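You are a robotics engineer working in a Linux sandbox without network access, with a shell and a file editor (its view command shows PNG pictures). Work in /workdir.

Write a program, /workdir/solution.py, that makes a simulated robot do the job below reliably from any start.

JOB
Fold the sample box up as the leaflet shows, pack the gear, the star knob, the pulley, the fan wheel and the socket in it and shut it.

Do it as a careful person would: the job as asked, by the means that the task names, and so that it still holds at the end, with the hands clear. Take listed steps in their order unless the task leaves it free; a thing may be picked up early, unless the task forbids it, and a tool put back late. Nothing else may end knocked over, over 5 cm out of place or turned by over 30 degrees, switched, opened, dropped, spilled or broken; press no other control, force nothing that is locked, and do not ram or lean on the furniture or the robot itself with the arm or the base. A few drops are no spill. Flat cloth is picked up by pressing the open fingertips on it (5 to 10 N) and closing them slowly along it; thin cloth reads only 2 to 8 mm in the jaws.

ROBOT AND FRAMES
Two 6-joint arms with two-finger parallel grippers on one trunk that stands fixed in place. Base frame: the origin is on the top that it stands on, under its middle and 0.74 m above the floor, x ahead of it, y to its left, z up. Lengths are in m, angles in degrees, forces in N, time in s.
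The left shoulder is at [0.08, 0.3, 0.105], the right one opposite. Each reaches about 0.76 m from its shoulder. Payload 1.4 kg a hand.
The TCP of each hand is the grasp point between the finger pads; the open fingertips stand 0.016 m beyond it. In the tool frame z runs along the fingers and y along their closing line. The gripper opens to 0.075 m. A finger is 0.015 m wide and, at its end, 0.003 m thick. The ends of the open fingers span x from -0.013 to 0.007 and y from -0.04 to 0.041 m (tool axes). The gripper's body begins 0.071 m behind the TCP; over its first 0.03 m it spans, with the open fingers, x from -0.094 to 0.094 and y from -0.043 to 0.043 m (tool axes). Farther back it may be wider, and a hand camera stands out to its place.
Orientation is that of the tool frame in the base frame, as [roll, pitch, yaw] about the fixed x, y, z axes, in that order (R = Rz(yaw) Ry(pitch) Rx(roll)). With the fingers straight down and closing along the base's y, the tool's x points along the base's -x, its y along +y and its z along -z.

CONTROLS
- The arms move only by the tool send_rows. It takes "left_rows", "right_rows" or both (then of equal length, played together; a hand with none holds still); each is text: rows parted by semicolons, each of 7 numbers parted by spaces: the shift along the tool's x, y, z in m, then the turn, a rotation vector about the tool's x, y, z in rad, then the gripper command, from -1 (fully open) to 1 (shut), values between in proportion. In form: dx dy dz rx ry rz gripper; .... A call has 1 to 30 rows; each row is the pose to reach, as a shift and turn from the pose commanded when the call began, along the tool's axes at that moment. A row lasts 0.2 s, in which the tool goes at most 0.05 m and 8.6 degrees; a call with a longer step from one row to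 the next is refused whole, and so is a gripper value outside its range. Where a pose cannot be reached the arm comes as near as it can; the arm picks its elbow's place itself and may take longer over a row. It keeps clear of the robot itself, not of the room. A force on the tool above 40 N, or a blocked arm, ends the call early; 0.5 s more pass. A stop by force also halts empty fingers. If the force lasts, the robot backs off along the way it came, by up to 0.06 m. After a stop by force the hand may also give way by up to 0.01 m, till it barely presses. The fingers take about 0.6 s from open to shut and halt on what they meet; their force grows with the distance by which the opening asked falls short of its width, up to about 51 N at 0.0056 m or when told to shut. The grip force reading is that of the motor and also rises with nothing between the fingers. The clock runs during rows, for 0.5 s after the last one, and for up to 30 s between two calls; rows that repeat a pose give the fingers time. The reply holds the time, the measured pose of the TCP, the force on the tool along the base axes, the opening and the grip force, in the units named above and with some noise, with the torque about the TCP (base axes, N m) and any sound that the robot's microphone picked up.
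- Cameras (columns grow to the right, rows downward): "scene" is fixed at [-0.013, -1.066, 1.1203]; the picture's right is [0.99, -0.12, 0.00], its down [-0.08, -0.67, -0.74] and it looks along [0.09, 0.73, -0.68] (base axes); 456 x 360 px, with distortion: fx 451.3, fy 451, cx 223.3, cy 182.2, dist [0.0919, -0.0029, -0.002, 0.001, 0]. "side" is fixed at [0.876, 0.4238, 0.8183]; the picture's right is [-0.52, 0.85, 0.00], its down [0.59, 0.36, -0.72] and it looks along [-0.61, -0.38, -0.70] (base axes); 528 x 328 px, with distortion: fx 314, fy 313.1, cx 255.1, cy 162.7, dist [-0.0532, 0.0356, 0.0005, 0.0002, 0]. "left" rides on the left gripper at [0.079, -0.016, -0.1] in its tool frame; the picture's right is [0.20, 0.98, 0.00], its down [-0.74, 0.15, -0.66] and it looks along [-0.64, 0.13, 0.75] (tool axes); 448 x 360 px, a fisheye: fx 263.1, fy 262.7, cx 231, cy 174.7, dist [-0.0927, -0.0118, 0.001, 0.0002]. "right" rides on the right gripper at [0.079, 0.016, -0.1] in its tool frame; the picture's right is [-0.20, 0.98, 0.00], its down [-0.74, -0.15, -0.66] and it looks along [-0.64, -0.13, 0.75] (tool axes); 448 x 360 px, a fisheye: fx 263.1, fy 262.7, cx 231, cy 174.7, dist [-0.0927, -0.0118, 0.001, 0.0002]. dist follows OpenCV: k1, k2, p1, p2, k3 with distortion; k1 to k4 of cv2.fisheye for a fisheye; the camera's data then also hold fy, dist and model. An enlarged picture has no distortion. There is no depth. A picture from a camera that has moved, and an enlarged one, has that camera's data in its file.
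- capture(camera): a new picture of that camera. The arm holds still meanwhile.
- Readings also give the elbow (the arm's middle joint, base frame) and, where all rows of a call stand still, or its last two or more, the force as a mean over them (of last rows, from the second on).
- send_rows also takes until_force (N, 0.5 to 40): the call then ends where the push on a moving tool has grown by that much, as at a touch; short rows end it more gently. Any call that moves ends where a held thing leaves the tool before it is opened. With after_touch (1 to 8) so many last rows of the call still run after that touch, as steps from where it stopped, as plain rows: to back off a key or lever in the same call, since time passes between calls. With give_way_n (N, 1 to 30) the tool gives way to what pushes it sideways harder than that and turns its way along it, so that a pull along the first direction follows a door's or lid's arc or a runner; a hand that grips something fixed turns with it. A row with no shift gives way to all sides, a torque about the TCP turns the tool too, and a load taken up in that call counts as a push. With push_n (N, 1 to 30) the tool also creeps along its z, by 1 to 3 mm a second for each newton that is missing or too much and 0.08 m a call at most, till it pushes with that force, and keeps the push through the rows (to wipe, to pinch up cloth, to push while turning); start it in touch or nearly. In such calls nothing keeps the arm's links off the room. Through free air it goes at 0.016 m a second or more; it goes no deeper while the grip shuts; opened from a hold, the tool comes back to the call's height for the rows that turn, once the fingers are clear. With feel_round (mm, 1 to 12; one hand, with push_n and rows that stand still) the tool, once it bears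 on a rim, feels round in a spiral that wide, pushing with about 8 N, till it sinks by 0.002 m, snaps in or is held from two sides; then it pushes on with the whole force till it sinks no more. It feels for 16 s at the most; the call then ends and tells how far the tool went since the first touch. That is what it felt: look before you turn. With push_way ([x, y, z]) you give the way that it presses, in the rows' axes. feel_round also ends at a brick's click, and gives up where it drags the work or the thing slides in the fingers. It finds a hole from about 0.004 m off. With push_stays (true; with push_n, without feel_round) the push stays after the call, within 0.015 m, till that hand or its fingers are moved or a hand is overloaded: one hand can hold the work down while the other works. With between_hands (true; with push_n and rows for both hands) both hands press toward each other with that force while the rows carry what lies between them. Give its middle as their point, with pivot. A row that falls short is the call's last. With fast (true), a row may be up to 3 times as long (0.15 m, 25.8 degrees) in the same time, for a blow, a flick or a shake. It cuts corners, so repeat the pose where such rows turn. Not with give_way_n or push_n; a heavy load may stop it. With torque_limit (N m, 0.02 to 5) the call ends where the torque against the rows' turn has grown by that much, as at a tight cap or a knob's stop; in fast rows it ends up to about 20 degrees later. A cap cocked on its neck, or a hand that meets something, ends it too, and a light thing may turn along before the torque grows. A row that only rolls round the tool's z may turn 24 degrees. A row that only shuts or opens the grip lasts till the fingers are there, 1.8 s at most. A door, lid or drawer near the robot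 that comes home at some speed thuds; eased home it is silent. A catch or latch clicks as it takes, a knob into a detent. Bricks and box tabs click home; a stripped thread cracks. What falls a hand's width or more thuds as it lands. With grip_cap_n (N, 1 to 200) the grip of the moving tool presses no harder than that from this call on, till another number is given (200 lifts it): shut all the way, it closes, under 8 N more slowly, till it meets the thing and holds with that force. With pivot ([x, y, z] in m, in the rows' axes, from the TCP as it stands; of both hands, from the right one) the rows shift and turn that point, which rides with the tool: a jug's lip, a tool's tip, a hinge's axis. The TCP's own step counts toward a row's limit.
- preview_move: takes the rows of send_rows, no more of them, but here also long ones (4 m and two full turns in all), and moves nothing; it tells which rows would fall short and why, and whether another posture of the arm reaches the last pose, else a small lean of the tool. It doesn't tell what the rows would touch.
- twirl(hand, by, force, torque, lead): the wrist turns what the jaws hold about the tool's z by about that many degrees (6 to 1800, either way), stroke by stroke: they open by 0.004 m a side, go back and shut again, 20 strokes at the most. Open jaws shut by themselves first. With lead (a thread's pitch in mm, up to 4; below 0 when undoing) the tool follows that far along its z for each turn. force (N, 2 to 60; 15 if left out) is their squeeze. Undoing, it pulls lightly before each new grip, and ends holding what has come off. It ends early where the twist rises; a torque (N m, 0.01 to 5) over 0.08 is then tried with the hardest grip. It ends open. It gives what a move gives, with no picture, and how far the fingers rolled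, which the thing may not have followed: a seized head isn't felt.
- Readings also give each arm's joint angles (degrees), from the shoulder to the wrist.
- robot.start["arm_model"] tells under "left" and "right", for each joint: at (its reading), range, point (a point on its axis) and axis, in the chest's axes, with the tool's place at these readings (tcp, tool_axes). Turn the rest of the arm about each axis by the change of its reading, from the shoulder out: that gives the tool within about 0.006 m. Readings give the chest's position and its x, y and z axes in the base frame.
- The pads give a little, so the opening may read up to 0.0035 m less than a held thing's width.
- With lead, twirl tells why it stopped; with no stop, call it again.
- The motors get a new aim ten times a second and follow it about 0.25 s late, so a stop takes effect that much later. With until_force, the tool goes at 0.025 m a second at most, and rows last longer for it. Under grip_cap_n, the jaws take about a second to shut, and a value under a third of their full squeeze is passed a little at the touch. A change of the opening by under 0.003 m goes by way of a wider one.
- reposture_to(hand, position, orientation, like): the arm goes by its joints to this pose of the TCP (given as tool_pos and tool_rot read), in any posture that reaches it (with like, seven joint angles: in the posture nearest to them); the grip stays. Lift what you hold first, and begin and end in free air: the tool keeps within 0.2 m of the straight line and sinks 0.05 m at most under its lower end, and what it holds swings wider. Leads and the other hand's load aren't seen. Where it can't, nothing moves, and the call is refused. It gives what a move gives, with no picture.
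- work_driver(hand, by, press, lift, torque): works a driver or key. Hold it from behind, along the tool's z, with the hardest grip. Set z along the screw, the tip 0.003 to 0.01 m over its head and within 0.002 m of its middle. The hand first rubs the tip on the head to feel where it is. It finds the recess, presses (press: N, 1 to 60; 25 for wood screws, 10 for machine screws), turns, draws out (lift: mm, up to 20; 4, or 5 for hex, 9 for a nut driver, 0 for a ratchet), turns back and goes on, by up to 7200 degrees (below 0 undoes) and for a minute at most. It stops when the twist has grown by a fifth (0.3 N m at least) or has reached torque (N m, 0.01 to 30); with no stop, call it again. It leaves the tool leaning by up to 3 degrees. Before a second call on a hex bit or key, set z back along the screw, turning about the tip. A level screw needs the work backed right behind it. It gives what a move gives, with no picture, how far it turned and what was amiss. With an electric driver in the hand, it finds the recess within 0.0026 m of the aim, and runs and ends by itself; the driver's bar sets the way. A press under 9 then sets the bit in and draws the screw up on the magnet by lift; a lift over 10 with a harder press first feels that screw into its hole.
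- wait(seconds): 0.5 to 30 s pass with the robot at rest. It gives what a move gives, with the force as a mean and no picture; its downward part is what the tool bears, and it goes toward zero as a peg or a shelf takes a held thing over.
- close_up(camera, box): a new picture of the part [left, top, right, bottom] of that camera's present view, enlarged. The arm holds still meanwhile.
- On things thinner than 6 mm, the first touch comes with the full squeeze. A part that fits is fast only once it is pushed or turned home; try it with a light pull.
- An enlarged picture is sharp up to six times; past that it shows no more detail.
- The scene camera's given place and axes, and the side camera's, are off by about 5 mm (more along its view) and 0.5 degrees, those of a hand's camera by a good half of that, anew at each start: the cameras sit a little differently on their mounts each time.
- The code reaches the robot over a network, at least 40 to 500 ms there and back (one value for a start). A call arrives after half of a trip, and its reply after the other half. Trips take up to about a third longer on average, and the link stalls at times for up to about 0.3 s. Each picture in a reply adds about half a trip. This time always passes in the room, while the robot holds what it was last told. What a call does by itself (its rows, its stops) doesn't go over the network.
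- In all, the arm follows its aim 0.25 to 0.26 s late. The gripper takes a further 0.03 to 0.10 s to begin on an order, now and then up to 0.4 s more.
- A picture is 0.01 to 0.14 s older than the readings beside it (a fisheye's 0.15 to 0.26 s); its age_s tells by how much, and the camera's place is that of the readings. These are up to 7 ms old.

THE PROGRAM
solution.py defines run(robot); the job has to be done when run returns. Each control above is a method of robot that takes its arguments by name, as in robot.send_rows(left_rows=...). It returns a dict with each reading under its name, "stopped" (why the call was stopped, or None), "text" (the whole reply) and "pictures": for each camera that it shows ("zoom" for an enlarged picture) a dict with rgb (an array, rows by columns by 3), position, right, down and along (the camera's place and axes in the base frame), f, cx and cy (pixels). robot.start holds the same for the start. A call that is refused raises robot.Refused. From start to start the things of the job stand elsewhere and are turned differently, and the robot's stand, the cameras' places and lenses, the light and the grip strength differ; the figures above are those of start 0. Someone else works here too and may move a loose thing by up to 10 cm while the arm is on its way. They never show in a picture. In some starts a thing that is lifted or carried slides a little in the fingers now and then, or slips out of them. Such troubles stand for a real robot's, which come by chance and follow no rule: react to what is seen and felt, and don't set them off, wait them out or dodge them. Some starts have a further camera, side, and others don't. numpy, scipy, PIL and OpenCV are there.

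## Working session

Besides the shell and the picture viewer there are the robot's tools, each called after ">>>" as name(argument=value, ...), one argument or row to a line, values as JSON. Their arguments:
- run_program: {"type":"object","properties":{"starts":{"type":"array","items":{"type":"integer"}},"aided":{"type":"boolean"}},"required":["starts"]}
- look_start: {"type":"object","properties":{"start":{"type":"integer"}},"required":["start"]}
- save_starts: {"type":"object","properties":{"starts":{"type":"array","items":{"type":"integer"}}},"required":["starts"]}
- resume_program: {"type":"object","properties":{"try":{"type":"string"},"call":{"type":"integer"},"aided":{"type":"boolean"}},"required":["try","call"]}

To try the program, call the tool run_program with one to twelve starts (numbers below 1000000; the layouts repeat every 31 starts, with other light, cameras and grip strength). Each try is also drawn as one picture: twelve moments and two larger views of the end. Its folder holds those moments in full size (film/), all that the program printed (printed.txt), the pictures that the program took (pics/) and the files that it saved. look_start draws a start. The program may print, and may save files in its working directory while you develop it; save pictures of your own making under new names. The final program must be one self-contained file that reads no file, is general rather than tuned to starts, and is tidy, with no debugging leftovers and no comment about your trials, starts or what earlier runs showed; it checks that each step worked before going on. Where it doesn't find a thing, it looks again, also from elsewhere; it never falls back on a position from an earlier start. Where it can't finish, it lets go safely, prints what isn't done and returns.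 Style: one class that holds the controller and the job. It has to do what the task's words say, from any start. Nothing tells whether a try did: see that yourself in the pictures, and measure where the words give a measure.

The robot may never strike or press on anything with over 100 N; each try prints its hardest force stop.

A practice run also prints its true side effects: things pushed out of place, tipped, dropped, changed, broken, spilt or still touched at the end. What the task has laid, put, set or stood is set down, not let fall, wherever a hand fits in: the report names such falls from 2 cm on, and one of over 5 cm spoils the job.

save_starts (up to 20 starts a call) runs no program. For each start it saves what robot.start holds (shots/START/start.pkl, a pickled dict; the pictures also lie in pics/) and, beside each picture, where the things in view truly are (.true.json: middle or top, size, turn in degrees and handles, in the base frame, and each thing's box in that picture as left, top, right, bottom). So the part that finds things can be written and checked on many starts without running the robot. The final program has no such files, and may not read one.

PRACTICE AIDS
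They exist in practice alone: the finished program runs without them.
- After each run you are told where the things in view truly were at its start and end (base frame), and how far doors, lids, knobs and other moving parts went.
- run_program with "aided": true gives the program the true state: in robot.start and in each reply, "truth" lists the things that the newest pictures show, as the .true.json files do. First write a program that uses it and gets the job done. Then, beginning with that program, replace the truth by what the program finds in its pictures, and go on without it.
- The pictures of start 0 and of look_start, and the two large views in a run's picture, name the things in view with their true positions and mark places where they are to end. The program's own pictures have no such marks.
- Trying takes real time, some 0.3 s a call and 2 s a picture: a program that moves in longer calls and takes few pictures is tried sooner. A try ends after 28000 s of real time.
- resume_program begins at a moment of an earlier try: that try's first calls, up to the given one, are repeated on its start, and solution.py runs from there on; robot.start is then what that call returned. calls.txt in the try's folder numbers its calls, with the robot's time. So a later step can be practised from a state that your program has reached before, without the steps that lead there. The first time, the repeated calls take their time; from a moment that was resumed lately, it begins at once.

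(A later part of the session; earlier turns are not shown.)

```bash
cd /workdir; cat dev.py bot.py
```

```text
"""experiment helpers (dev only)"""
import numpy as np, cv2, pickle, json
from scipy.spatial.transform import Rotation as Ro
np.set_printoptions(precision=4,suppress=True,linewidth=200)
def rv(v): return Ro.from_rotvec(v).as_matrix()
def lg(R): return Ro.from_matrix(R).as_rotvec()
def T_(R,p):
    T=np.eye(4);T[:3,:3]=R;T[:3,3]=p;return T
def inv(T): return T_(T[:3,:3].T,-T[:3,:3].T@T[:3,3])
def Rz(a): return rv([0,0,np.radians(a)])
def Rx(a): return rv([np.radians(a),0,0])
def Ry(a): return rv([0,np.radians(a),0])
def unit(v): v=np.asarray(v,float);return v/np.linalg.norm(v)
def ap(T,P): return np.asarray(P,float)@T[:3,:3].T+T[:3,3]
def frame(z,y=None,x=None):
    z=unit(z)
    if y is not None:
        y=np.asarray(y,float);y=unit(y-z*(y@z));x=np.cross(y,z)
    else:
        x=np.asarray(x,float);x=unit(x-z*(x@z));y=np.cross(z,x)
    return np.c_[x,y,z]
IDX=[0,1,3,4,5,6]
class Arm:
    def __init__(s,m,chest):
        s.q0=np.radians(np.array(m['at'])[IDX]);s.rng=np.radians(np.array(m['range'])[IDX])
        s.P=np.array(m['point'])[IDX]+chest;s.A=np.array([unit(a) for a in np.array(m['axis'])[IDX]])
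        s.T0=T_(Ro.from_matrix(np.array(m['tool_axes']).T).as_matrix(),np.array(m['tcp'])+chest)
    def fk(s,q,full=False):
        T=np.eye(4);P=[];A=[]
        for p,a,d in zip(s.P,s.A,q-s.q0):
            P.append(ap(T,p));A.append(T[:3,:3]@a)
            R=cv2.Rodrigues(a*d)[0];T=T@T_(R,p-R@p)
        T=T@s.T0
        return (T,np.array(P),np.array(A)) if full else T
    def ik(s,G,q,n=40):
        q=np.array(q,float)
        for i in range(n):
            T,P,A=s.fk(q,True)
            e=np.r_[G[:3,3]-T[:3,3],0.2*cv2.Rodrigues(G[:3,:3]@T[:3,:3].T)[0].ravel()]
            if np.linalg.norm(e)<2e-5: break
            J=np.r_[np.cross(A,T[:3,3]-P).T,0.2*A.T]
            d=np.linalg.solve(J.T@J+1e-5*np.eye(6),J.T@e)
            q=np.clip(q+d*min(1,0.4/np.abs(d).max()),s.rng[:,0],s.rng[:,1])
        return q,np.linalg.norm(e)
def pose_of(r,h): return T_(Ro.from_euler('xyz',r[h+'_tool_rot'],degrees=True).as_matrix(),r[h+'_tool_pos'])
def q_of(r,h): return np.radians(np.array(r[h+'_joint angles'])[IDX])
def cam_T(p): return T_(Ro.from_matrix(np.c_[p['right'],p['down'],p['along']]).as_matrix(),p['position'])
def proj_c(p,X):
    X=np.asarray(X,float);sh=X.shape[:-1];X=X.reshape(-1,3)
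    if p.get('model')=='fisheye':
        r=np.hypot(X[:,0],X[:,1])+1e-12;t=np.arctan2(r,X[:,2]);k=p['dist'];t2=t*t
        d=t*(1+t2*(k[0]+t2*(k[1]+t2*(k[2]+t2*k[3]))))/r;x=X[:,0]*d;y=X[:,1]*d
    else:
        x=X[:,0]/X[:,2];y=X[:,1]/X[:,2]
        if 'dist' in p:
            k=p['dist'];r2=x*x+y*y;d=1+r2*(k[0]+r2*(k[1]+r2*k[4]))
            x,y=x*d+2*k[2]*x*y+k[3]*(r2+2*x*x),y*d+k[2]*(r2+2*y*y)+2*k[3]*x*y
    return np.c_[p['cx']+p['f']*x,p['cy']+p.get('fy',p['f'])*y].reshape(sh+(2,))
def proj(p,X,T=None): return proj_c(p,ap(inv(cam_T(p) if T is None else T),X))
def box_T(truth):
    b=[t for t in truth if t['name']=='sample box'][0]
    return T_(Rz(b['yaw']),[b['centre'][0],b['centre'][1],0])
def load_pic(path):
    p=json.load(open(path[:-4]+'.json'));p={k:(np.array(v) if isinstance(v,list) else v) for k,v in p.items()}
    p['rgb']=cv2.imread(path)[:,:,::-1].copy();return p
def ortho(p,B,x0,x1,y0,y1,s=2000,z=0.003,T=None):
    X,Y=np.meshgrid(np.arange(x0,x1,1/s),np.arange(y1,y0,-1/s))
    uv=proj(p,ap(B,np.dstack([X,Y,np.full_like(X,z)])),T).astype(np.float32)
    return cv2.remap(p['rgb'],uv[...,0],uv[...,1],cv2.INTER_CUBIC)
from scipy.spatial.transform import Slerp
def interp(A,B,t): return T_(A[:3,:3]@rv(t*lg(A[:3,:3].T@B[:3,:3])),A[:3,3]+t*(B[:3,3]-A[:3,3]))
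def dist(A,B): return np.linalg.norm(A[:3,3]-B[:3,3]),np.degrees(np.linalg.norm(lg(A[:3,:3].T@B[:3,:3])))
HANDS=('left','right')
class Bot:
    def __init__(s,robot):
        s.rb=robot;s.r=robot.start;s.log=[];s.n=0
        st=robot.start if 'arm_model' in robot.start else pickle.load(open('/workdir/shots/0/start.pkl','rb'))
        s.arm={h:Arm(st['arm_model'][h],np.array(st['chest position'])) for h in HANDS}
        s.cmd={h:pose_of(s.r,h) for h in HANDS};s.g={h:1-2*s.r[h+'_width']/0.075 for h in HANDS}
        s.g={h:float(np.clip(g,-1,1)) for h,g in s.g.items()}
        s.truth=s.r.get('truth');s.pics=dict(robot.start['pictures'])
    def pose(s,h): return pose_of(s.r,h)
    def q(s,h): return q_of(s.r,h)
    def F(s,h): return np.array(s.r.get(h+'_mean force',s.r[h+'_ft_force']))
    def note(s,kind,r,**k):
        s.n+=1
        if r.get('truth'): s.truth=r['truth']
        if 'left_tool_pos' in r: s.r=r
        s.log.append(dict(n=s.n,kind=kind,r={a:b for a,b in s.r.items() if a not in('pictures','text','truth')},truth=r.get('truth'),cmd={h:s.cmd[h].copy() for h in HANDS},**k))
    def save(s): pickle.dump(s.log,open('log.pkl','wb'))
    def rows(s,paths,**kw):
        """paths: hand -> list of (T,g)"""
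        n=max(len(p) for p in paths.values())
        for i in range(0,n,30):
            a={};last={}
            for h,p in paths.items():
                p=(list(p)+[p[-1]]*(n-len(p)))[i:i+30];Ci=inv(s.cmd[h])
                a[h+'_rows']=';'.join(' '.join('%.5f'%v for v in np.r_[(Ci@T)[:3,3],lg((Ci@T)[:3,:3]),g]) for T,g in p);last[h]=p[-1]
            r=s.rb.send_rows(**a,**kw)
            for h in paths:
                short=[k for k in r if k.startswith(h+' hand out of reach')]
                s.cmd[h]=last[h][0].copy() if not(r['stopped'] or short) else pose_of(r,h);s.g[h]=last[h][1]
            for t in r['text'].split('\n'):
                if not t.startswith(('left_','right_','time','chest','left joints','right joints')): print('  >>',s.n+1,t[:200])
            s.note('rows',r)
            if r['stopped']: print('STOPPED',s.n,r['stopped']);break
        return r
    def line(s,h,Ts,g=None,v=0.03,w=7,start=None):
        out=[];A=s.cmd[h] if start is None else start;g=s.g[h] if g is None else g
        for B in (Ts if isinstance(Ts,list) else [Ts]):
            d,a=dist(A,B);n=max(1,int(np.ceil(max(d/v,a/w))))
            out+=[(interp(A,B,(i+1)/n),g) for i in range(n)];A=B
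        return out
    def move(s,h,Ts,g=None,v=0.03,w=7,hold=0,**kw):
        p=s.line(h,Ts,g,v,w);return s.rows({h:p+[p[-1]]*hold},**kw)
    def jpath(s,h,G,g=None):
        a=s.arm[h];q0,_=a.ik(s.cmd[h],s.q(h));q1,e=a.ik(G,q0,100)
        if e>1e-3: print('IK FAIL',h,e,np.degrees(q1))
        g=s.g[h] if g is None else g
        for n in range(1,200):
            P=[a.fk(q0+(q1-q0)*i/n) for i in range(n+1)]
            if all(dist(A,B)[0]<0.04 and dist(A,B)[1]<7.5 for A,B in zip([s.cmd[h]]+P[1:],P[1:])): break
        return [(T,g) for T in P[1:]]
    def jmove(s,h,G,g=None): return s.rows({h:s.jpath(h,G,g)})
    def grip(s,h,g,**kw): return s.rows({h:[(s.cmd[h],g)]*2},**kw)
    def wait(s,t=0.5): r=s.rb.wait(seconds=t);s.note('wait',r);return r
    def cap(s,c,**k):
        r=s.rb.capture(camera=c);p=r['pictures'][c];s.pics[c]=p;s.note('cap',r,cam=c,pic=p,**k);return p
    def zoom(s,c,X,size,**k):
        p=s.pics[c];u,v=proj(p,X);H,W=p['rgb'].shape[:2]
        w=max(W/6,size*p['f']/np.linalg.norm(p['position']-X))/2;hh=w*H/W
        u=np.clip(u,w,W-w);v=np.clip(v,hh,H-hh)
        r=s.rb.close_up(camera=c,box=[int(round(x)) for x in(u-w,v-hh,u+w,v+hh)]);z=r['pictures']['zoom'];s.note('zoom',r,cam=c,pic=z,**k);return z
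    def angles(s): return {t['name'][11:]:round(t['now']) for t in s.truth if 'now' in t}
from vis import *
from shape import *
from scipy.optimize import least_squares
import os
MOUNT={h:T_(Ro.from_matrix(np.c_[[.2042*s,.9789,0],[-.7387,.1530*s,-.6565],[-.6428,.1340*s,.7543]]).as_matrix(),[.0787,-.0163*s,-.1]) for h,s in SG.items()}
TIP=.016;KQ=np.array([100,270,270,20,20,15.])
def wg(w): return 1-2*w/.075
class Bot2(Bot):
    def __init__(s,robot,prev=None,n=None):
        Bot.__init__(s,robot);s.dq={h:np.zeros(6) for h in HANDS};s.M=dict(MOUNT);s.aim={}
        if prev:
            L=pickle.load(open(f'/workdir/runs/{prev}/log.pkl','rb'));l=[l for l in L if l['n']==n][0]
            s.__dict__.update(l['state']);s.cmd=l['cmd'];s.n=n;s.r=l['r'];s.log=[]
            for c in('scene','side'):
                s.pics[c]=s.fixed[c]
        else: s.B=box_T(s.truth);s.fixed={c:s.pics[c] for c in('scene','side') if c in s.pics}
    def note(s,kind,r,**k):
        Bot.note(s,kind,r,**k);s.log[-1]['state']={a:(dict(getattr(s,a)) if isinstance(getattr(s,a),dict) else getattr(s,a)) for a in('dq','M','B','g','fixed','aim')}
    def rows(s,paths,**kw):
        n=max(len(p) for p in paths.values());m=9
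        for i in range(n):
            q=[ik(h,paths[h][min(i,len(paths[h])-1)][0] if h in paths else s.pose(h))[0]+s.dq[h] for h in HANDS];d,w=clear(*q,True)
            if d<m: m,who=d,w
        if m<.02: print('  CLEAR %.0f'%(m*1e3),SPH[who[0]],SPH[who[1]])
        if m<-.005: raise RuntimeError('arms collide')
        return Bot.rows(s,paths,**kw)
    def fitB(s):
        T={t['name'][11:]:t for t in s.truth if t['name'].startswith('sample box')};A=[];Bp=[]
        for k,v in(('left side',(-86.5,0)),('right side',(86.5,0)),('front wall',(0,-76.5)),('back wall',(0,76.5))):
            if k in T: A.append(v);Bp.append(T[k]['pivot'][:2])
        if '' not in T: print('no box seen');return
        A=np.array(A+[(0,0)])/1e3;Bp=np.array(Bp+[T['']['centre'][:2]]);y0=T['']['yaw']
        x=least_squares(lambda x:np.r_[((A@Rz(x[2])[:2,:2].T+x[:2]-Bp)/.0003).ravel(),(x[2]-y0)/.3],[*Bp[-1],y0]).x
        old=s.B;s.B=T_(Rz(x[2]),[x[0],x[1],0]);D=inv(s.B)@old
        s.aim={h:(D@a[0],D[:3,:3]@a[1]) for h,a in s.aim.items() if a}
        return D
    def true(s,h,T=None): return fk(h,ik(h,s.pose(h) if T is None else T)[0]+s.dq[h])
    def toread(s,h,G,F=(0,0,0)):
        q,m=ik(h,G);q=q-s.dq[h]+jac(h,q,(0,0,TIP))[:3].T@(s.B[:3,:3]@F)/KQ
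        if min((q-LIM[:,0]).min(),(LIM[:,1]-q).min())<0: raise RuntimeError(f"LIMIT {h} {np.degrees(q).round()}")
        return fk(h,q)
    def here(s,h,cmd=False):
        """tip pose in box frame"""
        return inv(s.B)@s.true(h,s.cmd[h] if cmd else None)@T_(np.eye(3),[0,0,TIP])
    def world(s,T): return s.B@T@T_(np.eye(3),[0,0,-TIP])
    def path(s,h,Ts,g=None,v=0.02,w=6.5,hold=0):
        """waypoints: T or (T,g) or (T,g,F); F = force the tip should exert (box frame)"""
        out=[];A,F0=s.aim.get(h) or (s.here(h,True),np.zeros(3));g0=s.g[h]
        for B in (Ts if isinstance(Ts,list) else [Ts]):
            g1=g0 if g is None else g;F1=np.zeros(3)
            if isinstance(B,tuple):
                if len(B)>2: F1=np.array(B[2],float)
                if B[1] is not None: g1=B[1]
                B=B[0]
            d,a=dist(A,B);n=max(1,int(np.ceil(max(d/v,a/w,np.linalg.norm(F1-F0)/2.5))))
            for i in range(n):
                t=(i+1)/n;out.append((s.toread(h,s.world(interp(A,B,t)),F0+(F1-F0)*t),g0+(g1-g0)*(t if g is None else 1)))
            A=B;g0=g1;F0=F1
        s.aim[h]=(A,F0)
        return out+[out[-1]]*hold
    def go(s,h,Ts,g=None,v=0.02,w=6.5,hold=0,**kw):
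        r=s.rows({h:s.path(h,Ts,g,v,w,hold)},**kw)
        if r['stopped']: s.aim[h]=None
        return r
    def jpath(s,h,G,g=None):
        q0=ik(h,s.cmd[h])[0];q1,m=ik(h,G)
        if m<0: print('IK FAIL',h,np.degrees(q1).round())
        g=s.g[h] if g is None else g
        for n in range(1,200):
            P=[fk(h,q0+(q1-q0)*i/n) for i in range(n+1)]
            if all(dist(A,B)[0]<0.045 and dist(A,B)[1]<8 for A,B in zip(P,P[1:])): break
        return [(T,g) for T in P[1:]]
    def jgo(s,h,T,g=None): s.aim[h]=(T,np.zeros(3));return s.rows({h:s.jpath(h,s.toread(h,s.world(T)),g)})
    def say(s,h,txt=''):
        T=s.here(h);C=s.aim[h][0] if s.aim.get(h) else s.here(h,True)
        print(s.n,txt,h[0],'at',(T[:3,3]*1e3).round(1),'lag',((C[:3,3]-T[:3,3])*1e3).round(1),'F',(s.B[:3,:3].T@s.F(h)).round(1),'w %.1f'%(s.r[h+'_width']*1e3))
    def state(s):
        b=[t for t in s.truth if t['name']=='sample box']
        o=''
        if b: b=b[0];o='box %s y%.0f t%s'%((ap(inv(s.B),b['centre'])*1e3).round(),b['yaw'],b['tilt'])
        return o+' '+' '.join('%s=%d'%(''.join(w[0] for w in k.split()),v) for k,v in sorted(s.angles().items()) if v)
    def shot(s,X=(0,0,.03),size=.4,c='scene',txt=''):
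        s.zoom(c,ap(s.B,X),size);print(s.n,txt,'t=%.0f'%s.r['time'],s.state());s.fitB()
    def calibrate(s):
        obs=[];home={h:s.cmd[h] for h in HANDS}
        for h in HANDS:
            base=np.array([.06,.3*SG[h],0]);tgt=ap(s.B,[0,-.02,0]);rad=unit(tgt-base);tan=np.cross([0,0,1],rad)
            for lean,side,roll,d in((.1,-.5,-80,.12),(.0,0,-30,.09),(.5,.0,10,.1),(.1,.5,50,.12),(.0,0,95,.1)):
                R=frame(unit([0,0,-1]+rad*lean+tan*side*SG[h]),x=-rad)@Rz(roll*SG[h])
                G=T_(R,tgt-R@(np.array([.079,0,-.1])+unit([-.38,0,.92])*(.14+d)))
                if ik(h,G)[1]<.03: print('skip');continue
                P=s.jpath(h,G,1);s.rows({h:P+[P[-1]]*2});p=s.cap(h)
                C,info=fit(p,inv(s.pose(h)@MOUNT[h])@s.B);obs.append((h,ik(h,s.pose(h))[0],C,info['H']))
            s.rows({h:s.jpath(h,home[h],1)})
        def f(x,show=False):
            Bx=s.B@se3([x[24],x[25],0,0,0,x[26]]);out=[]
            for h,q,C,H in obs:
                o=0 if h=='left' else 12
                E=inv(fk(h,q+x[o:o+6])@MOUNT[h]@se3(x[o+6:o+12]))@Bx@inv(C);e=np.r_[E[:3,3],lg(E[:3,:3])]
                W=np.linalg.cholesky(np.linalg.inv(np.linalg.inv(H)*4+np.diag([.0004**2]*3+[.003**2]*3)))
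                out.append(e*1e3 if show else W.T@e)
            if show: return np.array(out)
            return np.r_[np.ravel(out),x/np.r_[np.tile(np.r_[.01,.01,.01,.035,.035,.035,[.002]*3,[.005]*3],2),.001,.001,.01]]
        x=least_squares(f,np.zeros(27)).x
        for h,o in(('left',0),('right',12)):
            s.dq[h]=x[o:o+6];s.M[h]=MOUNT[h]@se3(x[o+6:o+12]);print(h,np.degrees(s.dq[h]).round(2),(x[o+6:o+9]*1e3).round(1))
        s.B=s.B@se3([x[24],x[25],0,0,0,x[26]]);print(x[24:],f(x,True).std(0))
        s.wait()
def P(p,z=(0,0,-1),y=None,x=None): return T_(frame(z,y,x),np.array(p)/1000)
def tilt(az,t):
    "tool z leaning t deg from straight down, tip pointing to azimuth az (box frame)"
    a,t=np.radians(az),np.radians(t);return np.array([np.cos(a)*np.sin(t),np.sin(a)*np.sin(t),-np.cos(t)])
def hv(az): return np.array([np.cos(np.radians(az)),np.sin(np.radians(az)),0])
def sh(T,d): return T_(T[:3,:3],T[:3,3]+np.array(d)/1000)
def loc(T,d): return T@T_(np.eye(3),np.array(d)/1000)
def about(T,p,axis,deg):
    R=rv(unit(axis)*np.radians(deg));p=np.array(p)/1000;return T_(R,p-R@p)@T
```

```bash
cd /workdir; cat job.py model.py kin.py shape.py solution.py
```

```text
from bot import *
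from model import *
from scipy.spatial.distance import cdist
import itertools,time
L,R='left','right'
KC={'s':.24,'lw':.21,'lf':.25,'fw':.28,'fe':.068,'be':.068,'bw':.28}
def other(h): return L if h==R else R
def v3(p,z=0): return np.array([p[0],p[1],z],float)
class Job(Bot2):
    def __init__(b,robot,prev=None,n=None):
        b.ang={};Bot2.__init__(b,robot,prev,n);b.t0=time.time()
        if prev: b.look('resume')
    def note(s,kind,r,**k):
        Bot2.note(s,kind,r,**k)
        if r.get('truth') and kind in('zoom','cap'):
            for t in r['truth']:
                if 'now' in t: s.ang[''.join(w[0] for w in t['name'][11:].split())]=t['now']
        s.log[-1]['state']['ang']=dict(s.ang)
    def W(b,h): return b.r[h+'_width']*1e3
    def look(b,t='',X=(0,0,.02),size=.4): b.shot(X,size,txt=t)
    def rate(b,h,Ts,w=0,Q=()):
        """score (1 = comfortable, <0 impossible), spheres"""
        sc=[];Cs=[]
        for T in Ts:
            T=T[0] if isinstance(T,tuple) else T
            q,m=ik(h,b.world(T));m=min(m,(q-b.dq[h]-LIM[:,0]).min(),(LIM[:,1]-q+b.dq[h]).min())
            if m<.03: return -1+m,None
            C=balls(h,q);Cs.append(C)
            sc+=[(m-.03)/.15,(post_gap(C)-.005)/.025,(C[SL>0,2]-SR[SL>0]).min()/.02]
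            if len(Q): sc+=[(hand_gap(T,w,Q)-.0015)/.008,((cdist(C,ap(b.B,Q)).min(1)-SR).min())/.015]
        return min(1,min(sc)),np.array(Cs)
    def choose(b,work,hold=None,txt=''):
        """work, hold: lists of (cost, hand, poses, width, points, tag)"""
        def rated(c):
            o=[]
            for cost,h,Ts,w,Q,tag in c:
                s,C=b.rate(h,Ts,w,Q)
                if s>0: o.append((s,cost,h,C,tag))
            return sorted(o,key=lambda a:a[1]-a[0])
        Wk=rated(work);Hd=rated(hold) if hold else [(1,0,h,balls(h,ik(h,b.true(h))[0])[None],None) for h in HANDS];best=(-9,)
        for s,c,h,C,tag in Wk[:40]:
            for s2,c2,h2,C2,tag2 in Hd:
                if h2==h or min(s,s2)-c-c2<=best[0]: continue
                d=min((cdist(a,e)-SR[:,None]-SR).min() for a in C for e in C2);v=min(s,s2,(d-.008)/.025)
                if v>0 and v-c-c2>best[0]: best=(v-c-c2,h,tag,tag2,s,s2,d)
        print('  choose',txt,len(Wk),len(Hd),[np.round(x,2) if isinstance(x,float) else x for x in best])
        return best[1:4]
    def park(b,h,g=1):
        G=T_(frame([.35,0,-1],x=[-1,0,0]),[.36,.36*SG[h],.16]);T=b.here(h)
        for dz in(.12,.1,.08,.06,.04):
            U=T_(T[:3,:3],[*T[:2,3],max(dz,T[2,3])])
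            if ik(h,b.world(U))[1]>.06: b.go(h,U,v=.04);break
        b.rows({h:b.jpath(h,G,g)});b.aim[h]=None
    def prise(b,k,at=0,hands=HANDS,top=28,cap=12):
        par,hp,u,poly=PAN[k];u=v3(u);t=np.cross(u,Z);far=max(np.array(PAN['iw' if k=='fw' else k][3])@u[:2]-hp@u[:2])
        A=v3(hp,3)+t*at+(far-70)*u
        def G(a,w,sg):
            a=np.radians(a);return P(A+(u*np.cos(a)+Z*np.sin(a))*w/2,u*np.sin(a)-Z*np.cos(a),x=sg*t)
        Q=box_pts(b.ang,skip=[k,k[0]+'fe',k[0]+'be'] if k[1]=='s' else [k])
        h,(sg,top),_=b.choose([((top-tp)/20,h,[G(-3,75,sg),G(tp,60,sg),sh(G(0,75,sg),(0,0,50))],.075,Q,(sg,tp)) for h in hands for sg in(1,-1) for tp in(top,top-6)],txt='prise '+k)
        g=lambda a,w:G(a,w,sg);F=(0,0,-20);F2=(0,0,-28);g0=sh(g(-3.5,75),(0,0,1))
        b.jgo(h,sh(g0,(0,0,70)),-1);b.go(h,sh(g0,(0,0,7)),hold=1)
        b.go(h,[g0,(g0,None,F)],v=.005,hold=1)
        b.go(h,(sh(g(-3,70),(0,0,1)),1,F),hold=4,g=1,grip_cap_n=cap);w=b.W(h)
        b.go(h,(g(15,w-3),1,F),w=4);w1=b.W(h);a=15
        b.go(h,[(g(15,75),-1,F),(g(-2,75),-1,F)],hold=1)
        b.go(h,(g(-1,70),1,F),hold=4,g=1);w2=b.W(h)
        b.go(h,[(g(14,w2-4),1,F2),(g(top,w2-9),1,F2)],w=4);print('  widths',w,w1,w2,b.W(h));b.look('held')
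        b.go(h,(g(top,75),-1,F),hold=1);b.go(h,[g(top,75),sh(g(top/2,75),(0,0,30)),sh(g(0,75),(0,0,70))],grip_cap_n=200);b.look('free')
        return h
    def holds(b,spots,Q,hands=HANDS,w=0):
        o=[]
        for i,p in enumerate(spots):
            for h in hands:
                d=ap(inv(b.B),[.06,.3*SG[h],0])-v3(p)/1e3;az=np.degrees(np.arctan2(d[1],d[0]))
                for la,ln in[(0,0)]+[(a,l) for l in(15,28) for a in(180,135,225,90,270)]:
                    for yw in(0,50,-50,95,-95):
                        T=P(v3(p,3),tilt(az+la,ln),x=hv(az+yw));o.append((i*.03+ln/150+abs(yw)/2000,h,[T,sh(T,(0,0,50))],w,Q,(tuple(p),round(az+la),ln,round(az+yw))))
        return o
    def press(b,h,tag,f=20,g=1,up=70):
        T=P(v3(tag[0],3),tilt(tag[1],tag[2]),x=hv(tag[3]))
        b.jgo(h,sh(T,(0,0,up)),g);b.go(h,sh(T,(0,0,5)),hold=1);b.go(h,[T,(T,None,(0,0,-f))],hold=1)
    def unpress(b,h,up=70): T=b.aim[h][0];b.go(h,[T,sh(T,(0,0,up))])
    def push(b,k,top,spots,hold=15,at=0,hands=HANDS):
        par,hp,u,poly=PAN[k];u=v3(u);t=np.cross(u,Z);far=max(np.array(poly)@u[:2]-hp@u[:2]);hp=v3(hp,1.5)+at*t
        a0=b.ang[k];ov=min(10,far*np.sin(np.radians(a0))-4);kc=KC[k[1:] if k[1:] in KC else k]
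        def G(a,sg,lean,gap=0,f=1):
            d=lambda a:u*np.cos(np.radians(a))+Z*np.sin(np.radians(a));n=lambda a:d(a-90);c=max(a,99-lean)
            p=hp+far*d(a)+1.5*n(a)-ov*d(c)+(2+gap)*n(c);T=kc*np.radians(.4*max(a,90)+7)/(far-ov)*1e3
            ln=np.radians(lean);return (P(p,-u*np.sin(ln)-Z*np.cos(ln),x=sg*t),None,-f*T*n(max(a,90)))
        Q=box_pts(b.ang,skip=[k,k[0]+'fe',k[0]+'be'] if k[1]=='s' else [k]);Q2=np.r_[box_pts({**b.ang,k:90}),box_pts({**b.ang,k:top})]
        h,(sg,lean),tag=b.choose([(abs(ln-10)/100,h,[G(a0,sg,ln,10),G(80,sg,ln),G(top,sg,ln)],0,Q,(sg,ln)) for h in hands for sg in(1,-1) for ln in(10,20,2)],b.holds(spots,Q2),'push '+k)
        b.park(h);b.press(other(h),tag);b.look('hold');g=lambda a,gap=0,f=1:G(a,sg,lean,gap,f)
        b.jgo(h,sh(g(a0,10)[0],(0,0,60)),1);b.go(h,[g(a0,10,0),g(a0,0,0)],v=.01,hold=1)
        b.go(h,[g(a) for a in np.linspace(a0,top,20)],hold=1);b.say(h);b.look('over')
        for i in range(2):
            e=top-b.ang[k]
            if abs(e)>3: top2=(top2 if i else top)+e;b.go(h,g(top2),hold=1);b.look('corr')
            else: break
        b.wait(hold);b.go(h,[g(a,3,0) for a in np.linspace(top,65,6)]+[sh(g(65,8,0)[0],(0,0,45))]);b.look('free')
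        return h
    def ear_pose(b,k,a,o,gap=0,f=1,r=40,lean=(0,0)):
        s=-1 if k[0]=='l' else 1;e=-1 if k[1]=='f' else 1
        T=panel_T({**b.ang,k:a})[k];n=-T[:3,2];p=ap(T,np.array([s*104,e*(73.2+r),-6-gap])/1e3)*1e3
        p[2]=22;az=np.degrees(np.arctan2(-n[1],-n[0]))+np.interp(a,[0,150],o)
        return (P(p,tilt(*lean),x=hv(az)),None,-n*f*.068*np.radians(.4*a+7)/r*1e3)
    def ear_cands(b,k,hands,top):
        Q=box_pts(b.ang,skip=[k]);o=[]
        for h in hands:
            for oo in itertools.product((-75,-35,0,35,75),repeat=2):
                for ln in((0,0),(90,15),(270,15),(0,15),(180,15)):
                    o.append((abs(oo[0])/1500+abs(oo[1])/1500+ln[1]/100,h,[b.ear_pose(k,a,oo,10*(a==0),lean=ln) for a in(0,50,100,top)],0,Q,(oo,ln)))
        return o
    def ear(b,k,h,tag,top=150,hold=10):
        g=lambda a,gap=0,f=1:b.ear_pose(k,a,tag[0],gap,f,lean=tag[1])
        b.jgo(h,sh(g(0,12)[0],(0,0,60)),1);b.go(h,[g(0,12,0)]+[g(a) for a in np.linspace(0,top,20)],hold=1);b.say(h);b.look('over')
        b.wait(hold);b.go(h,[g(a,3,0) for a in np.linspace(top,75,6)]+[sh(g(75,5,0)[0],(0,0,55))]);b.look('free')
    def drag(b,h,goal,at,yaw,f=8,up=70):
        """goal: new box pose in the base frame"""
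        T=P(v3(at,3),x=hv(yaw));b.jgo(h,sh(T,(0,0,up)),wg(.06));b.go(h,sh(T,(0,0,5)),hold=1);b.go(h,[T,(T,None,(0,0,-f))],hold=1);b.look()
        for i in range(2):
            T=b.aim[h][0];G=inv(b.B)@goal@T;d=G[:3,3]-T[:3,3];F=unit(d)*3*(np.linalg.norm(d)>.004)-f*Z
            b.go(h,[(T,None,F),(G,None,F),(G,None,-f*Z)],v=.012,w=4,hold=1);b.say(h);b.look('drag');print('  left',dist(b.B,goal))
            if dist(b.B,goal)[0]<.006: break
            b.aim[h]=(b.here(h),-f*Z)
        b.unpress(h,up);b.look()
from shape import *
Z=np.array([0,0,1.])
def _m(poly): return poly+[(-x,y) for x,y in poly[::-1]]
PAN={'base':(None,None,None,_m([(86.5,-76.5),(86.5,76.5)])),
 'fw':('base',(0,-76.5),(0,-1),_m([(86.5,-121.7),(86.5,-76.5)])),
 'wt':('fw',(0,-121.7),(0,-1),_m([(83.5,-128.4),(83.5,-121.7)])),
 'iw':('wt',(0,-128.4),(0,-1),_m([(81.5,-170.5),(83.5,-128.4)])),
 'bw':('base',(0,76.5),(0,1),_m([(86.5,76.5),(86.5,121.6)])),
 'l':('bw',(0,121.6),(0,1),_m([(82,121.6),(82,264.5)])),
 'lf':('l',(0,264.5),(0,1),_m([(78,264.5),(65,300.5)]))}
for k,s in(('l',-1),('r',1)):
    f=lambda P:[(s*x,y) for x,y in P][::s]
    PAN[k+'s']=('base',(s*86.5,0),(s,0),f([(86.5,-73.2),(132,-73.2),(132,73.2),(86.5,73.2)]))
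    PAN[k+'fe']=(k+'s',(s*110,-73.2),(0,-1),f([(89.5,-73.2),(90,-131),(120,-131),(130.5,-112.5),(130.5,-73.2)]))
    PAN[k+'be']=(k+'s',(s*110,73.2),(0,1),f([(130.5,73.2),(130,106.5),(119.5,124.7),(89.5,124.7),(89.5,73.2)]))
    PAN[k+'lw']=('l',(s*82,204),(s,0),f([(82,127),(92,129.5),(101,137),(110,149.5),(118.5,166.5),(118.5,242),(82,256.5)]))
def panel_T(ang):
    T={'base':np.eye(4)}
    for k,(par,p,u,_) in PAN.items():
        if par:
            R=cv2.Rodrigues(np.cross([*u,0],Z)*np.radians(ang.get(k,0)))[0];p=np.array([*p,1.5])/1e3;T[k]=T[par]@T_(R,p-R@p)
    return T
def _pts(poly,step=7):
    poly=np.array(poly,float);E=np.concatenate([np.linspace(a,b,int(np.linalg.norm(b-a)/step)+2)[:-1] for a,b in zip(poly,np.roll(poly,-1,0))])
    G=np.mgrid[poly[:,0].min():poly[:,0].max():12,poly[:,1].min():poly[:,1].max():12].reshape(2,-1).T
    G=[g for g in G if cv2.pointPolygonTest(poly.astype(np.float32),tuple(g),True)>4]
    Q=np.r_[E,np.reshape(G,(-1,2))];return np.c_[Q,np.full(len(Q),1.5)]/1e3
PTS={k:_pts(v[3]) for k,v in PAN.items()}
def box_pts(ang,skip=(),zmin=.005):
    T=panel_T(ang);Q=np.concatenate([ap(T[k],PTS[k]) for k in PAN if k not in skip]);return Q[Q[:,2]>zmin]
def hand_gap(T,w,Q):
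    """least distance (m) from points to fingers and palm; T tip pose"""
    if not len(Q): return 1.
    x,y,z=(ap(inv(T),Q)*1e3).T;g=-z;y=np.abs(y)-w*500
    t=np.interp(g,[0,28,50,72],[2.5,6.5,17,27]);back=np.interp(g,[0,50,68],[7,55,97])
    f=np.max([-g,g-75,x-7,(-x-back)*.74,y-t,-y if w>.004 else -y-9],0)
    b=np.max([70-g,g-112,x-9,-x-100,y-max(30,47-w*500)],0)
    return min(f.min(),b.min())/1e3
SL=np.array(['UFWT'.index(s[0]) for s in SPH]);SP=np.array([[*s[1:4],1e3] for s in SPH])/1e3;SR=np.array([s[4] for s in SPH])/1e3
def balls(h,q):
    f=frames(h,q);return np.einsum('nij,nj->ni',np.array([f[k][:3] for k in 'UFWT'])[SL],SP)
def post_gap(C): return (np.hypot(C[:,0],C[:,1])-SR-np.where(C[:,2]-SR<.12,.05,.025)).min()
from dev import *
LIM=np.radians([[-148,173],[-88,118],[2,175],[-88,88],[2,178],[-118,118]])
def rx(a): c,s=np.cos(a),np.sin(a);return np.array([[1,0,0],[0,c,-s],[0,s,c]])
def ry(a): c,s=np.cos(a),np.sin(a);return np.array([[c,0,s],[0,1,0],[-s,0,c]])
def rz(a): c,s=np.cos(a),np.sin(a);return np.array([[c,-s,0],[s,c,0],[0,0,1]])
R0=np.diag([-1.,1,-1]);WR=np.array([-.0441,0,-.1663]);UP=.264;FORE=np.hypot(.245,.06);BEND=np.arctan2(.06,.245);SH=(.02,.1052);HAND=.074
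SG={'left':1,'right':-1}
def fk(h,q,full=False):
    s=SG[h];Z=rz(-s*q[0]);base=np.array([.06,.3*s,0]);phi=q[1]+q[2]+q[3]
    S=np.array([SH[0],0,SH[1]]);a=q[1]+q[2]-BEND
    E=S+UP*np.array([np.sin(q[1]),0,np.cos(q[1])]);K=E+FORE*np.array([np.sin(a),0,np.cos(a)]);W=K+HAND*np.array([np.sin(phi),0,np.cos(phi)])
    Rw=Z@ry(phi-np.pi);R=Rw@rx(s*(q[4]-np.pi/2))@rz(s*q[5])@R0
    T=T_(R,base+Z@W-R@WR)
    return (T,base+np.array([S,E,K,W])@Z.T,Rw) if full else T
def ik(h,T):
    """returns q, margin to limits (rad; <0 unreachable)"""
    s=SG[h];W=ap(T,WR)-[.06,.3*s,0];az=np.arctan2(W[1],W[0]);r=np.hypot(W[0],W[1])
    M=rz(-az)@T[:3,:3]@R0
    t=np.arctan2(M[0,2],M[2,2]);b=-np.arcsin(np.clip(M[1,2],-1,1));c=np.arctan2(M[1,0],M[1,1])
    phi=t+np.pi
    if phi>1.6*np.pi: phi-=2*np.pi
    k=np.array([r-HAND*np.sin(phi)-SH[0],W[2]-HAND*np.cos(phi)-SH[1]]);d=np.linalg.norm(k)
    ce=(d*d-UP**2-FORE**2)/(2*UP*FORE);e=np.arccos(np.clip(ce,-1,1))
    q2=np.arctan2(k[0],k[1])-np.arctan2(FORE*np.sin(e),UP+FORE*np.cos(e));q3=e+BEND
    q=np.array([-s*az,q2,q3,phi-q2-q3,np.pi/2+s*b,s*c])
    return q,min((q-LIM[:,0]).min(),(LIM[:,1]-q).min(),(0.97-abs(ce))*3)
if __name__=='__main__':
    L=pickle.load(open('runs/006_start1/log.pkl','rb'))
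    for l in L[18::6]:
        for h in HANDS:
            T=pose_of(l['r'],h);q,m=ik(h,T);print(np.degrees(q-q_of(l['r'],h)).round(2),dist(fk(h,q),T))
def jac(h,q,pt=(0,0,0)):
    T,Pts,Rw=fk(h,q,True);s=SG[h];p=ap(T,pt);lat=Rw[:,1]
    A=np.array([[0,0,-s],lat,lat,lat,s*Rw[:,0],-s*T[:3,2]]);O=np.array([[.06,.3*s,0],Pts[0],Pts[1],Pts[2],Pts[3],Pts[3]])
    return np.r_[np.cross(A,p-O).T,A.T]
from kin import *
# spheres: (link, x,y,z, r) in mm; links: U upper arm (x along it), F forearm (x from elbow along its tube), W wrist (at W; x outward, z up), T tool (tip frame)
def _l(k,a,b,n): return [(k,)+tuple(v) for v in np.linspace(a,b,n)]
SPH=_l('U',(0,0,0,45),(264,0,0,45),2)+_l('U',(50,0,0,33),(215,0,0,33),5)\
 +_l('F',(50,0,60,44),(245,0,60,46),2)+_l('F',(90,0,60,36),(210,0,60,36),4)\
 +[('W',0,0,0,42),('W',42,0,0,38),('W',70,0,0,41),('W',42,0,42,30)]\
 +_l('T',(-44,0,-150,33),(-44,0,-105,33),3)+[('T',x,y,-85,18) for x in(-82,-56,-30,-6) for y in(-32,0,32)]+[('T',-85,0,-105,20)]\
 +_l('T',(5,0,-122,9),(60,0,-122,9),5)+[('T',82,0,-120,22)]
def frames(h,q):
    T,Pts,Rw=fk(h,q,True);lat=Rw[:,1];Z=rz(-SG[h]*q[0])
    return dict(U=T_(Z@ry(q[1]-np.pi/2),Pts[0]),F=T_(Z@ry(q[1]+q[2]-np.pi/2),Pts[1]),W=T_(Rw,Pts[3]),T=T@T_(np.eye(3),[0,0,.016]))
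def spheres(h,q,S=SPH):
    f=frames(h,q);return np.array([ap(f[s[0]],np.array(s[1:4])/1e3) for s in S]),np.array([s[4] for s in S])/1e3
def clear(ql,qr,who=False):
    a,ra=spheres('left',ql);b,rb=spheres('right',qr);D=np.linalg.norm(a[:,None]-b[None],axis=2)-ra[:,None]-rb[None]
    return (D.min(),np.unravel_index(D.argmin(),D.shape)) if who else D.min()
if __name__=='__main__':
    L=pickle.load(open('runs/023_start0/log.pkl','rb'));ims=[]
    for l in L[:8]:
        p=l['pic'];h=l['hand'];im=p['rgb'][:,:,::-1].copy();im=cv2.convertScaleAbs(im,alpha=1.6)
        C,r=spheres(h,q_of(l['r'],h))
        for c,u,rr in zip(C,proj(p,C),r): cv2.circle(im,tuple(np.int32(u)),int(rr*p['f']/np.linalg.norm(c-p['position'])),(0,255,255),1,cv2.LINE_AA)
        ims.append(cv2.resize(im,(500,int(500*im.shape[0]/im.shape[1]))))
    cv2.imwrite('v/a.png',np.vstack([np.hstack(ims[:4]),np.hstack(ims[4:])]))
    import re
    res=[]
    for A,PR,t in pickle.load(open('runs/023_start0/probe.pkl','rb')):
        m=re.match(r'right hand would fall short: row (\d+).*?the arm would meet the other arm; short by ([\d.]+) m and ([\d.]+)',t)
        if not m or 'left hand' in t or int(m[1])<3: continue
        k=int(m[1])-1;T=interp(PR[k],PR[k-1],min(1,float(m[2])/.0107))
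        d,(i,j)=clear(ik('left',A)[0],ik('right',T)[0],True);res.append((d*1e3,i,j))
    res=np.array(res);print(len(res),np.percentile(res[:,0],[0,5,25,50,75,95,100]))
    for i,s in enumerate(SPH):
        v=res[(res[:,1]==i)|(res[:,2]==i),0]
        if len(v): print(s[0],np.round(s[1:]),len(v),np.percentile(v,[0,50,100]).round())
import sys;sys.path.insert(0,'/workdir')
from job import *
def run(robot):
    b=Job(robot,'027_start1',79)
    try:
        b.unpress(R);b.park(R)
        b.drag(L,T_(Rz(55),[.29,-.02,0]),(0,30),90)
        Q=box_pts(b.ang)
        h,tag,ht=b.choose(b.ear_cands('lfe',[R],150),b.holds([(20,55)],Q,[L]),'lfe')
        b.press(L,ht,15);b.look()
        b.ear('lfe',R,tag)
        h,tag,_=b.choose(b.ear_cands('rfe',[R],150),None,'rfe')
        b.ear('rfe',R,tag)
        print(time.time()-b.t0)
    finally: b.save()
```

```bash
cd /workdir; cat vis.py; ls start0 start0/pics shots/1 shots/1/pics; cat shots/1/pics/000_scene.true.json | head -c 3500
```

```text
from dev import *
from scipy.ndimage import map_coordinates, gaussian_filter, gaussian_filter1d
# half outline (x>0), mm, going from front to back
HALF=[(0,-170.5),(33,-170.5),(34,-173.5),(65,-173.5),(66,-170.5),(81.5,-170.5),(83.5,-128.4),(83.5,-121.7),(86.5,-121.7),(86.5,-76.5),
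      (89,-76.5),(90,-131),(120,-131),(130.5,-112.5),(130.5,-73.2),(132,-73.2),(132,73.2),(130.5,73.2),(130,106.5),(119.5,124.7),(89.5,124.7),(89.5,73.2),(86.5,73.2),(86.5,121.6),(83,121.6),
      (83,127),(92,129.5),(101,137),(110,149.5),(118.5,166.5),(118.5,242),(83,256.5),(83,264),(78,264),(65,300.5),(0,300.5)]
OUT=np.array(HALF+[(-x,y) for x,y in HALF[::-1]][1:-1])/1000
SLOTS=[np.array([(s*31,-72.3),(s*31,-67.3),(s*68,-67.3),(s*68,-72.3)][::s])/1000 for s in(1,-1)]
def samples(poly,step=0.005,minlen=0.008):
    P=[];N=[];I=[]
    for k,(a,b) in enumerate(zip(poly,np.roll(poly,-1,0))):
        L=np.linalg.norm(b-a)
        if L<minlen: continue
        n=max(1,int(L/step));t=(b-a)/L
        for s in (np.arange(n)+.5)/n: P.append(a+(b-a)*s);N.append([t[1],-t[0]]);I.append(k)
    return np.array(P),np.array(N),np.array(I)
def brown(rgb):
    a=rgb.astype(np.float32);return a[...,0]-a[...,2]
def se3(x): return T_(rv(x[3:]),x[:3])
def measure(p,f,C,P,N,reach,dark):
    """C: box->camera"""
    uv=proj_c(p,ap(C,P));n=proj_c(p,ap(C,P+N*1e-3))-uv
    t=proj_c(p,ap(C,P+np.cross([0,0,1],N)*1e-3))-uv;t/=np.linalg.norm(t,axis=1)[:,None]
    nn=np.c_[t[:,1],-t[:,0]];nn*=np.sign((nn*n).sum(1))[:,None]
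    s=np.arange(-reach-3,reach+3.01,.5)
    g=uv[:,None]+s[None,:,None]*nn[:,None]
    pr=map_coordinates(f,[g[...,1],g[...,0]],order=1,cval=np.nan);dk=map_coordinates(dark,[g[...,1],g[...,0]],order=0,cval=1)
    d=-gaussian_filter1d(np.nan_to_num(pr),1.5,axis=1,order=1)*2
    d[dk>0]=0;d[:,:6]=0;d[:,-6:]=0
    k=np.clip((d*(1-.3*np.abs(s)/(reach+3))).argmax(1),1,len(s)-2);i=np.arange(len(P))
    a,b,c=d[i,k-1],d[i,k],d[i,k+1]
    off=s[k]+.5*np.clip(.5*(a-c)/np.minimum(a-2*b+c,-1e-6),-.5,.5)
    ok=(b>4)&(a>0)&(c>0)&(ap(C,P)[:,2]>0.02)
    return uv+off[:,None]*nn,nn,ok
def fit(p,C,reaches=(25,18,12,8,5,3,3),P=None,N=None):
    f=gaussian_filter(brown(p['rgb']),.5);dark=cv2.dilate(cv2.morphologyEx((p['rgb'].max(2)<55).astype(np.uint8),cv2.MORPH_OPEN,np.ones((5,5))),np.ones((9,9)))
    dark[:3]=dark[-3:]=1;dark[:,:3]=dark[:,-3:]=1
    P0,N0,I=samples(OUT);inner=(np.abs(P0[:,0])<.0905)&(np.abs(P0[:,0])>.085)&(P0[:,1]<.123)&(P0[:,1]>-.122)
    sl=[samples(q) for q in SLOTS]
    P=np.r_[P0,sl[0][0],sl[1][0]];N=np.r_[N0,sl[0][1],sl[1][1]];inner=np.r_[inner,np.ones(len(P)-len(P0),bool)]
    P=np.c_[P,np.full(len(P),.003)];N=np.c_[N,np.zeros(len(P))]
    for r in reaches:
        m,nn,ok=measure(p,f,C,P,N,r,dark)
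        if r>6: ok&=~inner
        for it in range(4):
            res=lambda x:((proj_c(p,ap(se3(x)@C,P[ok]))-m[ok])*nn[ok]).sum(1)
            e=res(np.zeros(6));J=np.array([(res(np.eye(6)[i]*1e-5)-e)/1e-5 for i in range(6)]).T
            w=1/(1+(e/max(.7,r/4))**2)**2
            H=J.T@(J*w[:,None])+np.diag([1/.01**2]*3+[1/.05**2]*3)*(r/3)**2
            C=se3(-np.linalg.solve(H,J.T@(w*e)))@C
    return C,dict(P=P[ok],N=N[ok],m=m[ok],nn=nn[ok],e=e,H=H)
def draw(p,C,info=None,k=2):
    im=cv2.resize(p['rgb'][:,:,::-1],None,fx=k,fy=k,interpolation=cv2.INTER_CUBIC)
    for poly in [OUT]+SLOTS:
        Q=np.concatenate([np.linspace(a,b,10) for a,b in zip(poly,np.roll(poly,-1,0))])
        uv=proj_c(p,ap(C,np.c_[Q,np.full(len(Q),.003)]))
        cv2.polylines(im,[np.int32(((uv+.5)*k-.5)*16)],True,(255,255,0),1,cv2.LINE_AA,4)
    if info:
        for u,e in zip(info['m'],info['e']): cv2.circle(im,tuple(np.int32((u+.5)*k)),1,(0,255,0) if abs(e)<1 else (0,0,255),-1)
    return im
shots/1:
pics
start.pkl

shots/1/pics:
000_left.json
000_left.png
000_left.true.json
000_right.json
000_right.png
000_right.true.json
000_scene.json
000_scene.png
000_scene.true.json
000_side.json
000_side.png
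000_side.true.json

start0:
pics

start0/pics:
000_left.json
000_left.png
000_right.json
000_right.png
000_scene.json
000_scene.png
000_side.json
000_side.png
{"time_s": 0.0, "things": [{"name": "sample box", "centre": [0.224, 0.011, 0.002], "size": [0.173, 0.153, 0.003], "yaw": 70.0, "tilt": 0, "foot_top_z": [0.0, 0.003], "box": [172, 178, 250, 236]}, {"name": "gear", "centre": [0.411, 0.369, 0.017], "size": [0.04, 0.04, 0.018], "yaw": -142.0, "tilt": 0, "foot_top_z": [0.008, 0.026], "box": [307, 292, 327, 313]}, {"name": "sample box inside", "top": [0.223, 0.011, 0.003], "size": [0.146, 0.116], "yaw": 70.0}, {"name": "star knob", "centre": [0.348, 0.32, 0.017], "size": [0.038, 0.038, 0.018], "yaw": -142.0, "tilt": 0, "foot_top_z": [0.008, 0.026], "box": [294, 267, 310, 282]}, {"name": "pulley", "centre": [0.459, 0.308, 0.017], "size": [0.04, 0.04, 0.018], "yaw": -142.0, "tilt": 0, "foot_top_z": [0.008, 0.026], "box": [275, 299, 294, 320]}, {"name": "fan wheel", "centre": [0.396, 0.258, 0.017], "size": [0.04, 0.04, 0.018], "yaw": -142.0, "tilt": 0, "foot_top_z": [0.008, 0.026], "box": [264, 269, 281, 288]}, {"name": "socket", "centre": [0.507, 0.246, 0.017], "size": [0.04, 0.028, 0.018], "yaw": -142.0, "tilt": 0, "foot_top_z": [0.008, 0.026], "box": [243, 305, 260, 329]}, {"name": "sample board", "centre": [0.424, 0.288, 0.004], "size": [0.17, 0.25, 0.008], "yaw": -142.0, "tilt": 0, "foot_top_z": [0.0, 0.008], "box": [220, 259, 348, 346]}, {"name": "sample box left front ear", "centre": [0.283, -0.126, 0.002], "handles": [[0.307, -0.125, 0.002]], "moves": "turns", "axis": [-0.34, -0.94, 0.0], "pivot": [0.256, -0.117, 0.002], "now": -0.0, "shut_open": [90.0, 0.0], "box": [151, 196, 172, 213]}, {"name": "sample box right front ear", "centre": [0.357, 0.079, 0.002], "handles":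 [[0.376, 0.067, 0.002]], "moves": "turns", "axis": [-0.34, -0.94, 0.0], "pivot": [0.33, 0.089, 0.002], "now": -0.0, "shut_open": [90.0, 0.0], "box": [199, 235, 225, 255]}, {"name": "sample box right side", "centre": [0.261, 0.114, 0.002], "moves": "turns", "axis": [0.94, -0.34, 0.0], "pivot": [0.254, 0.092, 0.002], "now": 0.0, "shut_open": [90.0, 0.0], "box": [214, 207, 262, 244]}, {"name": "sample box inner wall", "centre": [0.366, -0.04, 0.002], "handles": [[0.379, -0.045, 0.002]], "moves": "turns", "axis": [-0.34, -0.94, 0.0], "pivot": [0.345, -0.033, 0.002], "now": 0.0, "shut_open": [90.0, 0.0], "box": [147, 212, 199, 255]}, {"name": "sample box wall top", "centre": [0.342, -0.032, 0.002], "moves": "turns", "axis": [-0.34, -0.94, 0.0], "pivot": [0.339, -0.03, 0.002], "now": -0.0, "shut_open": [90.0, 0.0], "box": [159, 212, 200, 246]}, {"name": "sample box right back ear", "centre": [0.169, 0.147, 0.002], "handles": [[0.149, 0.149, 0.002]], "moves": "turns", "axis": [0.34, 0.94, 0.0], "pivot": [0.193, 0.139, 0.002], "now": 0.0, "shut_open": [90.0, 0.0], "box": [250, 198, 270, 214]}, {"name": "sample box front wall", "centre": [0.318, -0.023, 0.002], "moves": "turns", "axis": [-0.34, -0.94, 0.0], "pivot": [0.296, -0.015, 0.002], "now": -0.0, "shut_open": [90.0, 0.0], "box": [159, 203, 213, 246]}, {"name": "sample box left side", "centre": [0.187, -0.092, 0.002], "moves": "turns", "axis": [-0.94, 0.34, 0.0], "pivot": [0.195, -0.07, 0.002], "now": 0.0, "shut_open": [90.0, 0.0], "box": [163, 173, 208, 203]}]}
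```

View /workdir/start0/pics/000_scene.png

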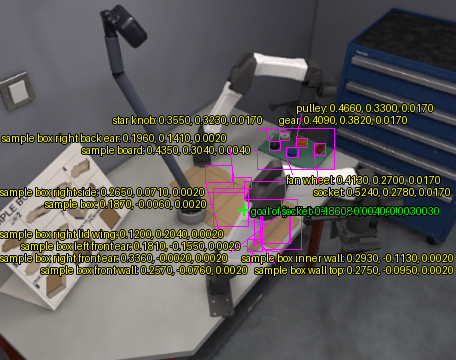

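```bash
cd /workdir; ls runs/028_start1 runs/028_start1/pics runs/028_start1/film; cat runs/028_start1/printed.txt | cut -c1-250 | head -60; ls v pics
```

```text
runs/028_start1:
calls.txt
film
film.png
log.pkl
pics
printed.txt
solution.py

runs/028_start1/film:
00_38s.png
01_52s.png
02_63s.png
03_75s.png
04_87s.png
05_100s.png
06_105s.png
07_129s.png
08_148s.png
09_178s.png
10_200s.png
11_224s.png

runs/028_start1/pics:
104_zoom.json
104_zoom.png
105_zoom.json
105_zoom.png
113_zoom.json
113_zoom.png
115_zoom.json
115_zoom.png
118_zoom.json
118_zoom.png
120_zoom.json
120_zoom.png
125_zoom.json
125_zoom.png
128_zoom.json
128_zoom.png
132_zoom.json
132_zoom.png
80 resume t=171 box [-0.  0.  2.] y70 t0 lbe=-1 lfe=-1 ls=84 rbe=-1 rfe=-1 rs=84
87  t=183 box [-0.  0.  2.] y70 t0 lbe=-1 lfe=-1 ls=84 rbe=-1 rfe=-1 rs=84
88  l at [  1.4 -38.6   1.5] lag [-0.1 -5.5  1.5] F [1.  1.5 5.5] w 60.2
89 drag t=187 box [  0. -51.   2.] y70 t0 lbe=-1 lfe=-1 ls=84 rbe=-1 rfe=-1 rs=84
  left (np.float64(0.023482759633399377), np.float64(14.757988821187318))
90  l at [ 1.3 -2.7  1.8] lag [-3.4 -8.4 -0.2] F [-1.2 -2.2  7.5] w 60.2
91 drag t=189 box [ -1. -10.   2.] y68 t0 lbe=-1 lfe=-1 ls=84 rbe=-1 rfe=-1 rs=84
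  left (np.float64(0.013171180660821654), np.float64(12.995845953405299))
93  t=192 box [0. 0. 2.] y68 t0 lbe=-1 lfe=-1 ls=84 rbe=-1 rfe=-1 rs=84
  choose lfe 50 40 [np.float64(0.83), 'right', ((35, 0), (0, 0)), ((20, 55), 235, 15, -40), 1, 1, np.float64(0.04)]
97  t=200 box [0. 0. 1.] y68 t0 lbe=-1 ls=84 rbe=-1 rfe=-1 rs=84
99  r at [-66.9 -40.5  21.4] lag [ 5.  -1.8  0.6] F [ 2.6 -1.8  0.8] w 0.1
100 over t=209 box [ 0. -1.  1.] y68 t0 lbe=-1 lfe=157 ls=77 rbe=-1 rs=84
103 free t=224 box [ 0. -0.  1.] y68 t0 lbe=-1 lfe=94 ls=77 rbe=-1 rs=84
  choose rfe 12 2 [-9]
Traceback (most recent call last):
  File "solution.py", line 12, in run
    h,tag,_=b.choose(b.ear_cands('rfe',[R],150),None,'rfe')
    ^^^^^^^
ValueError: not enough values to unpack (expected 3, got 0)
pics:

v:
a.png
b.png
```

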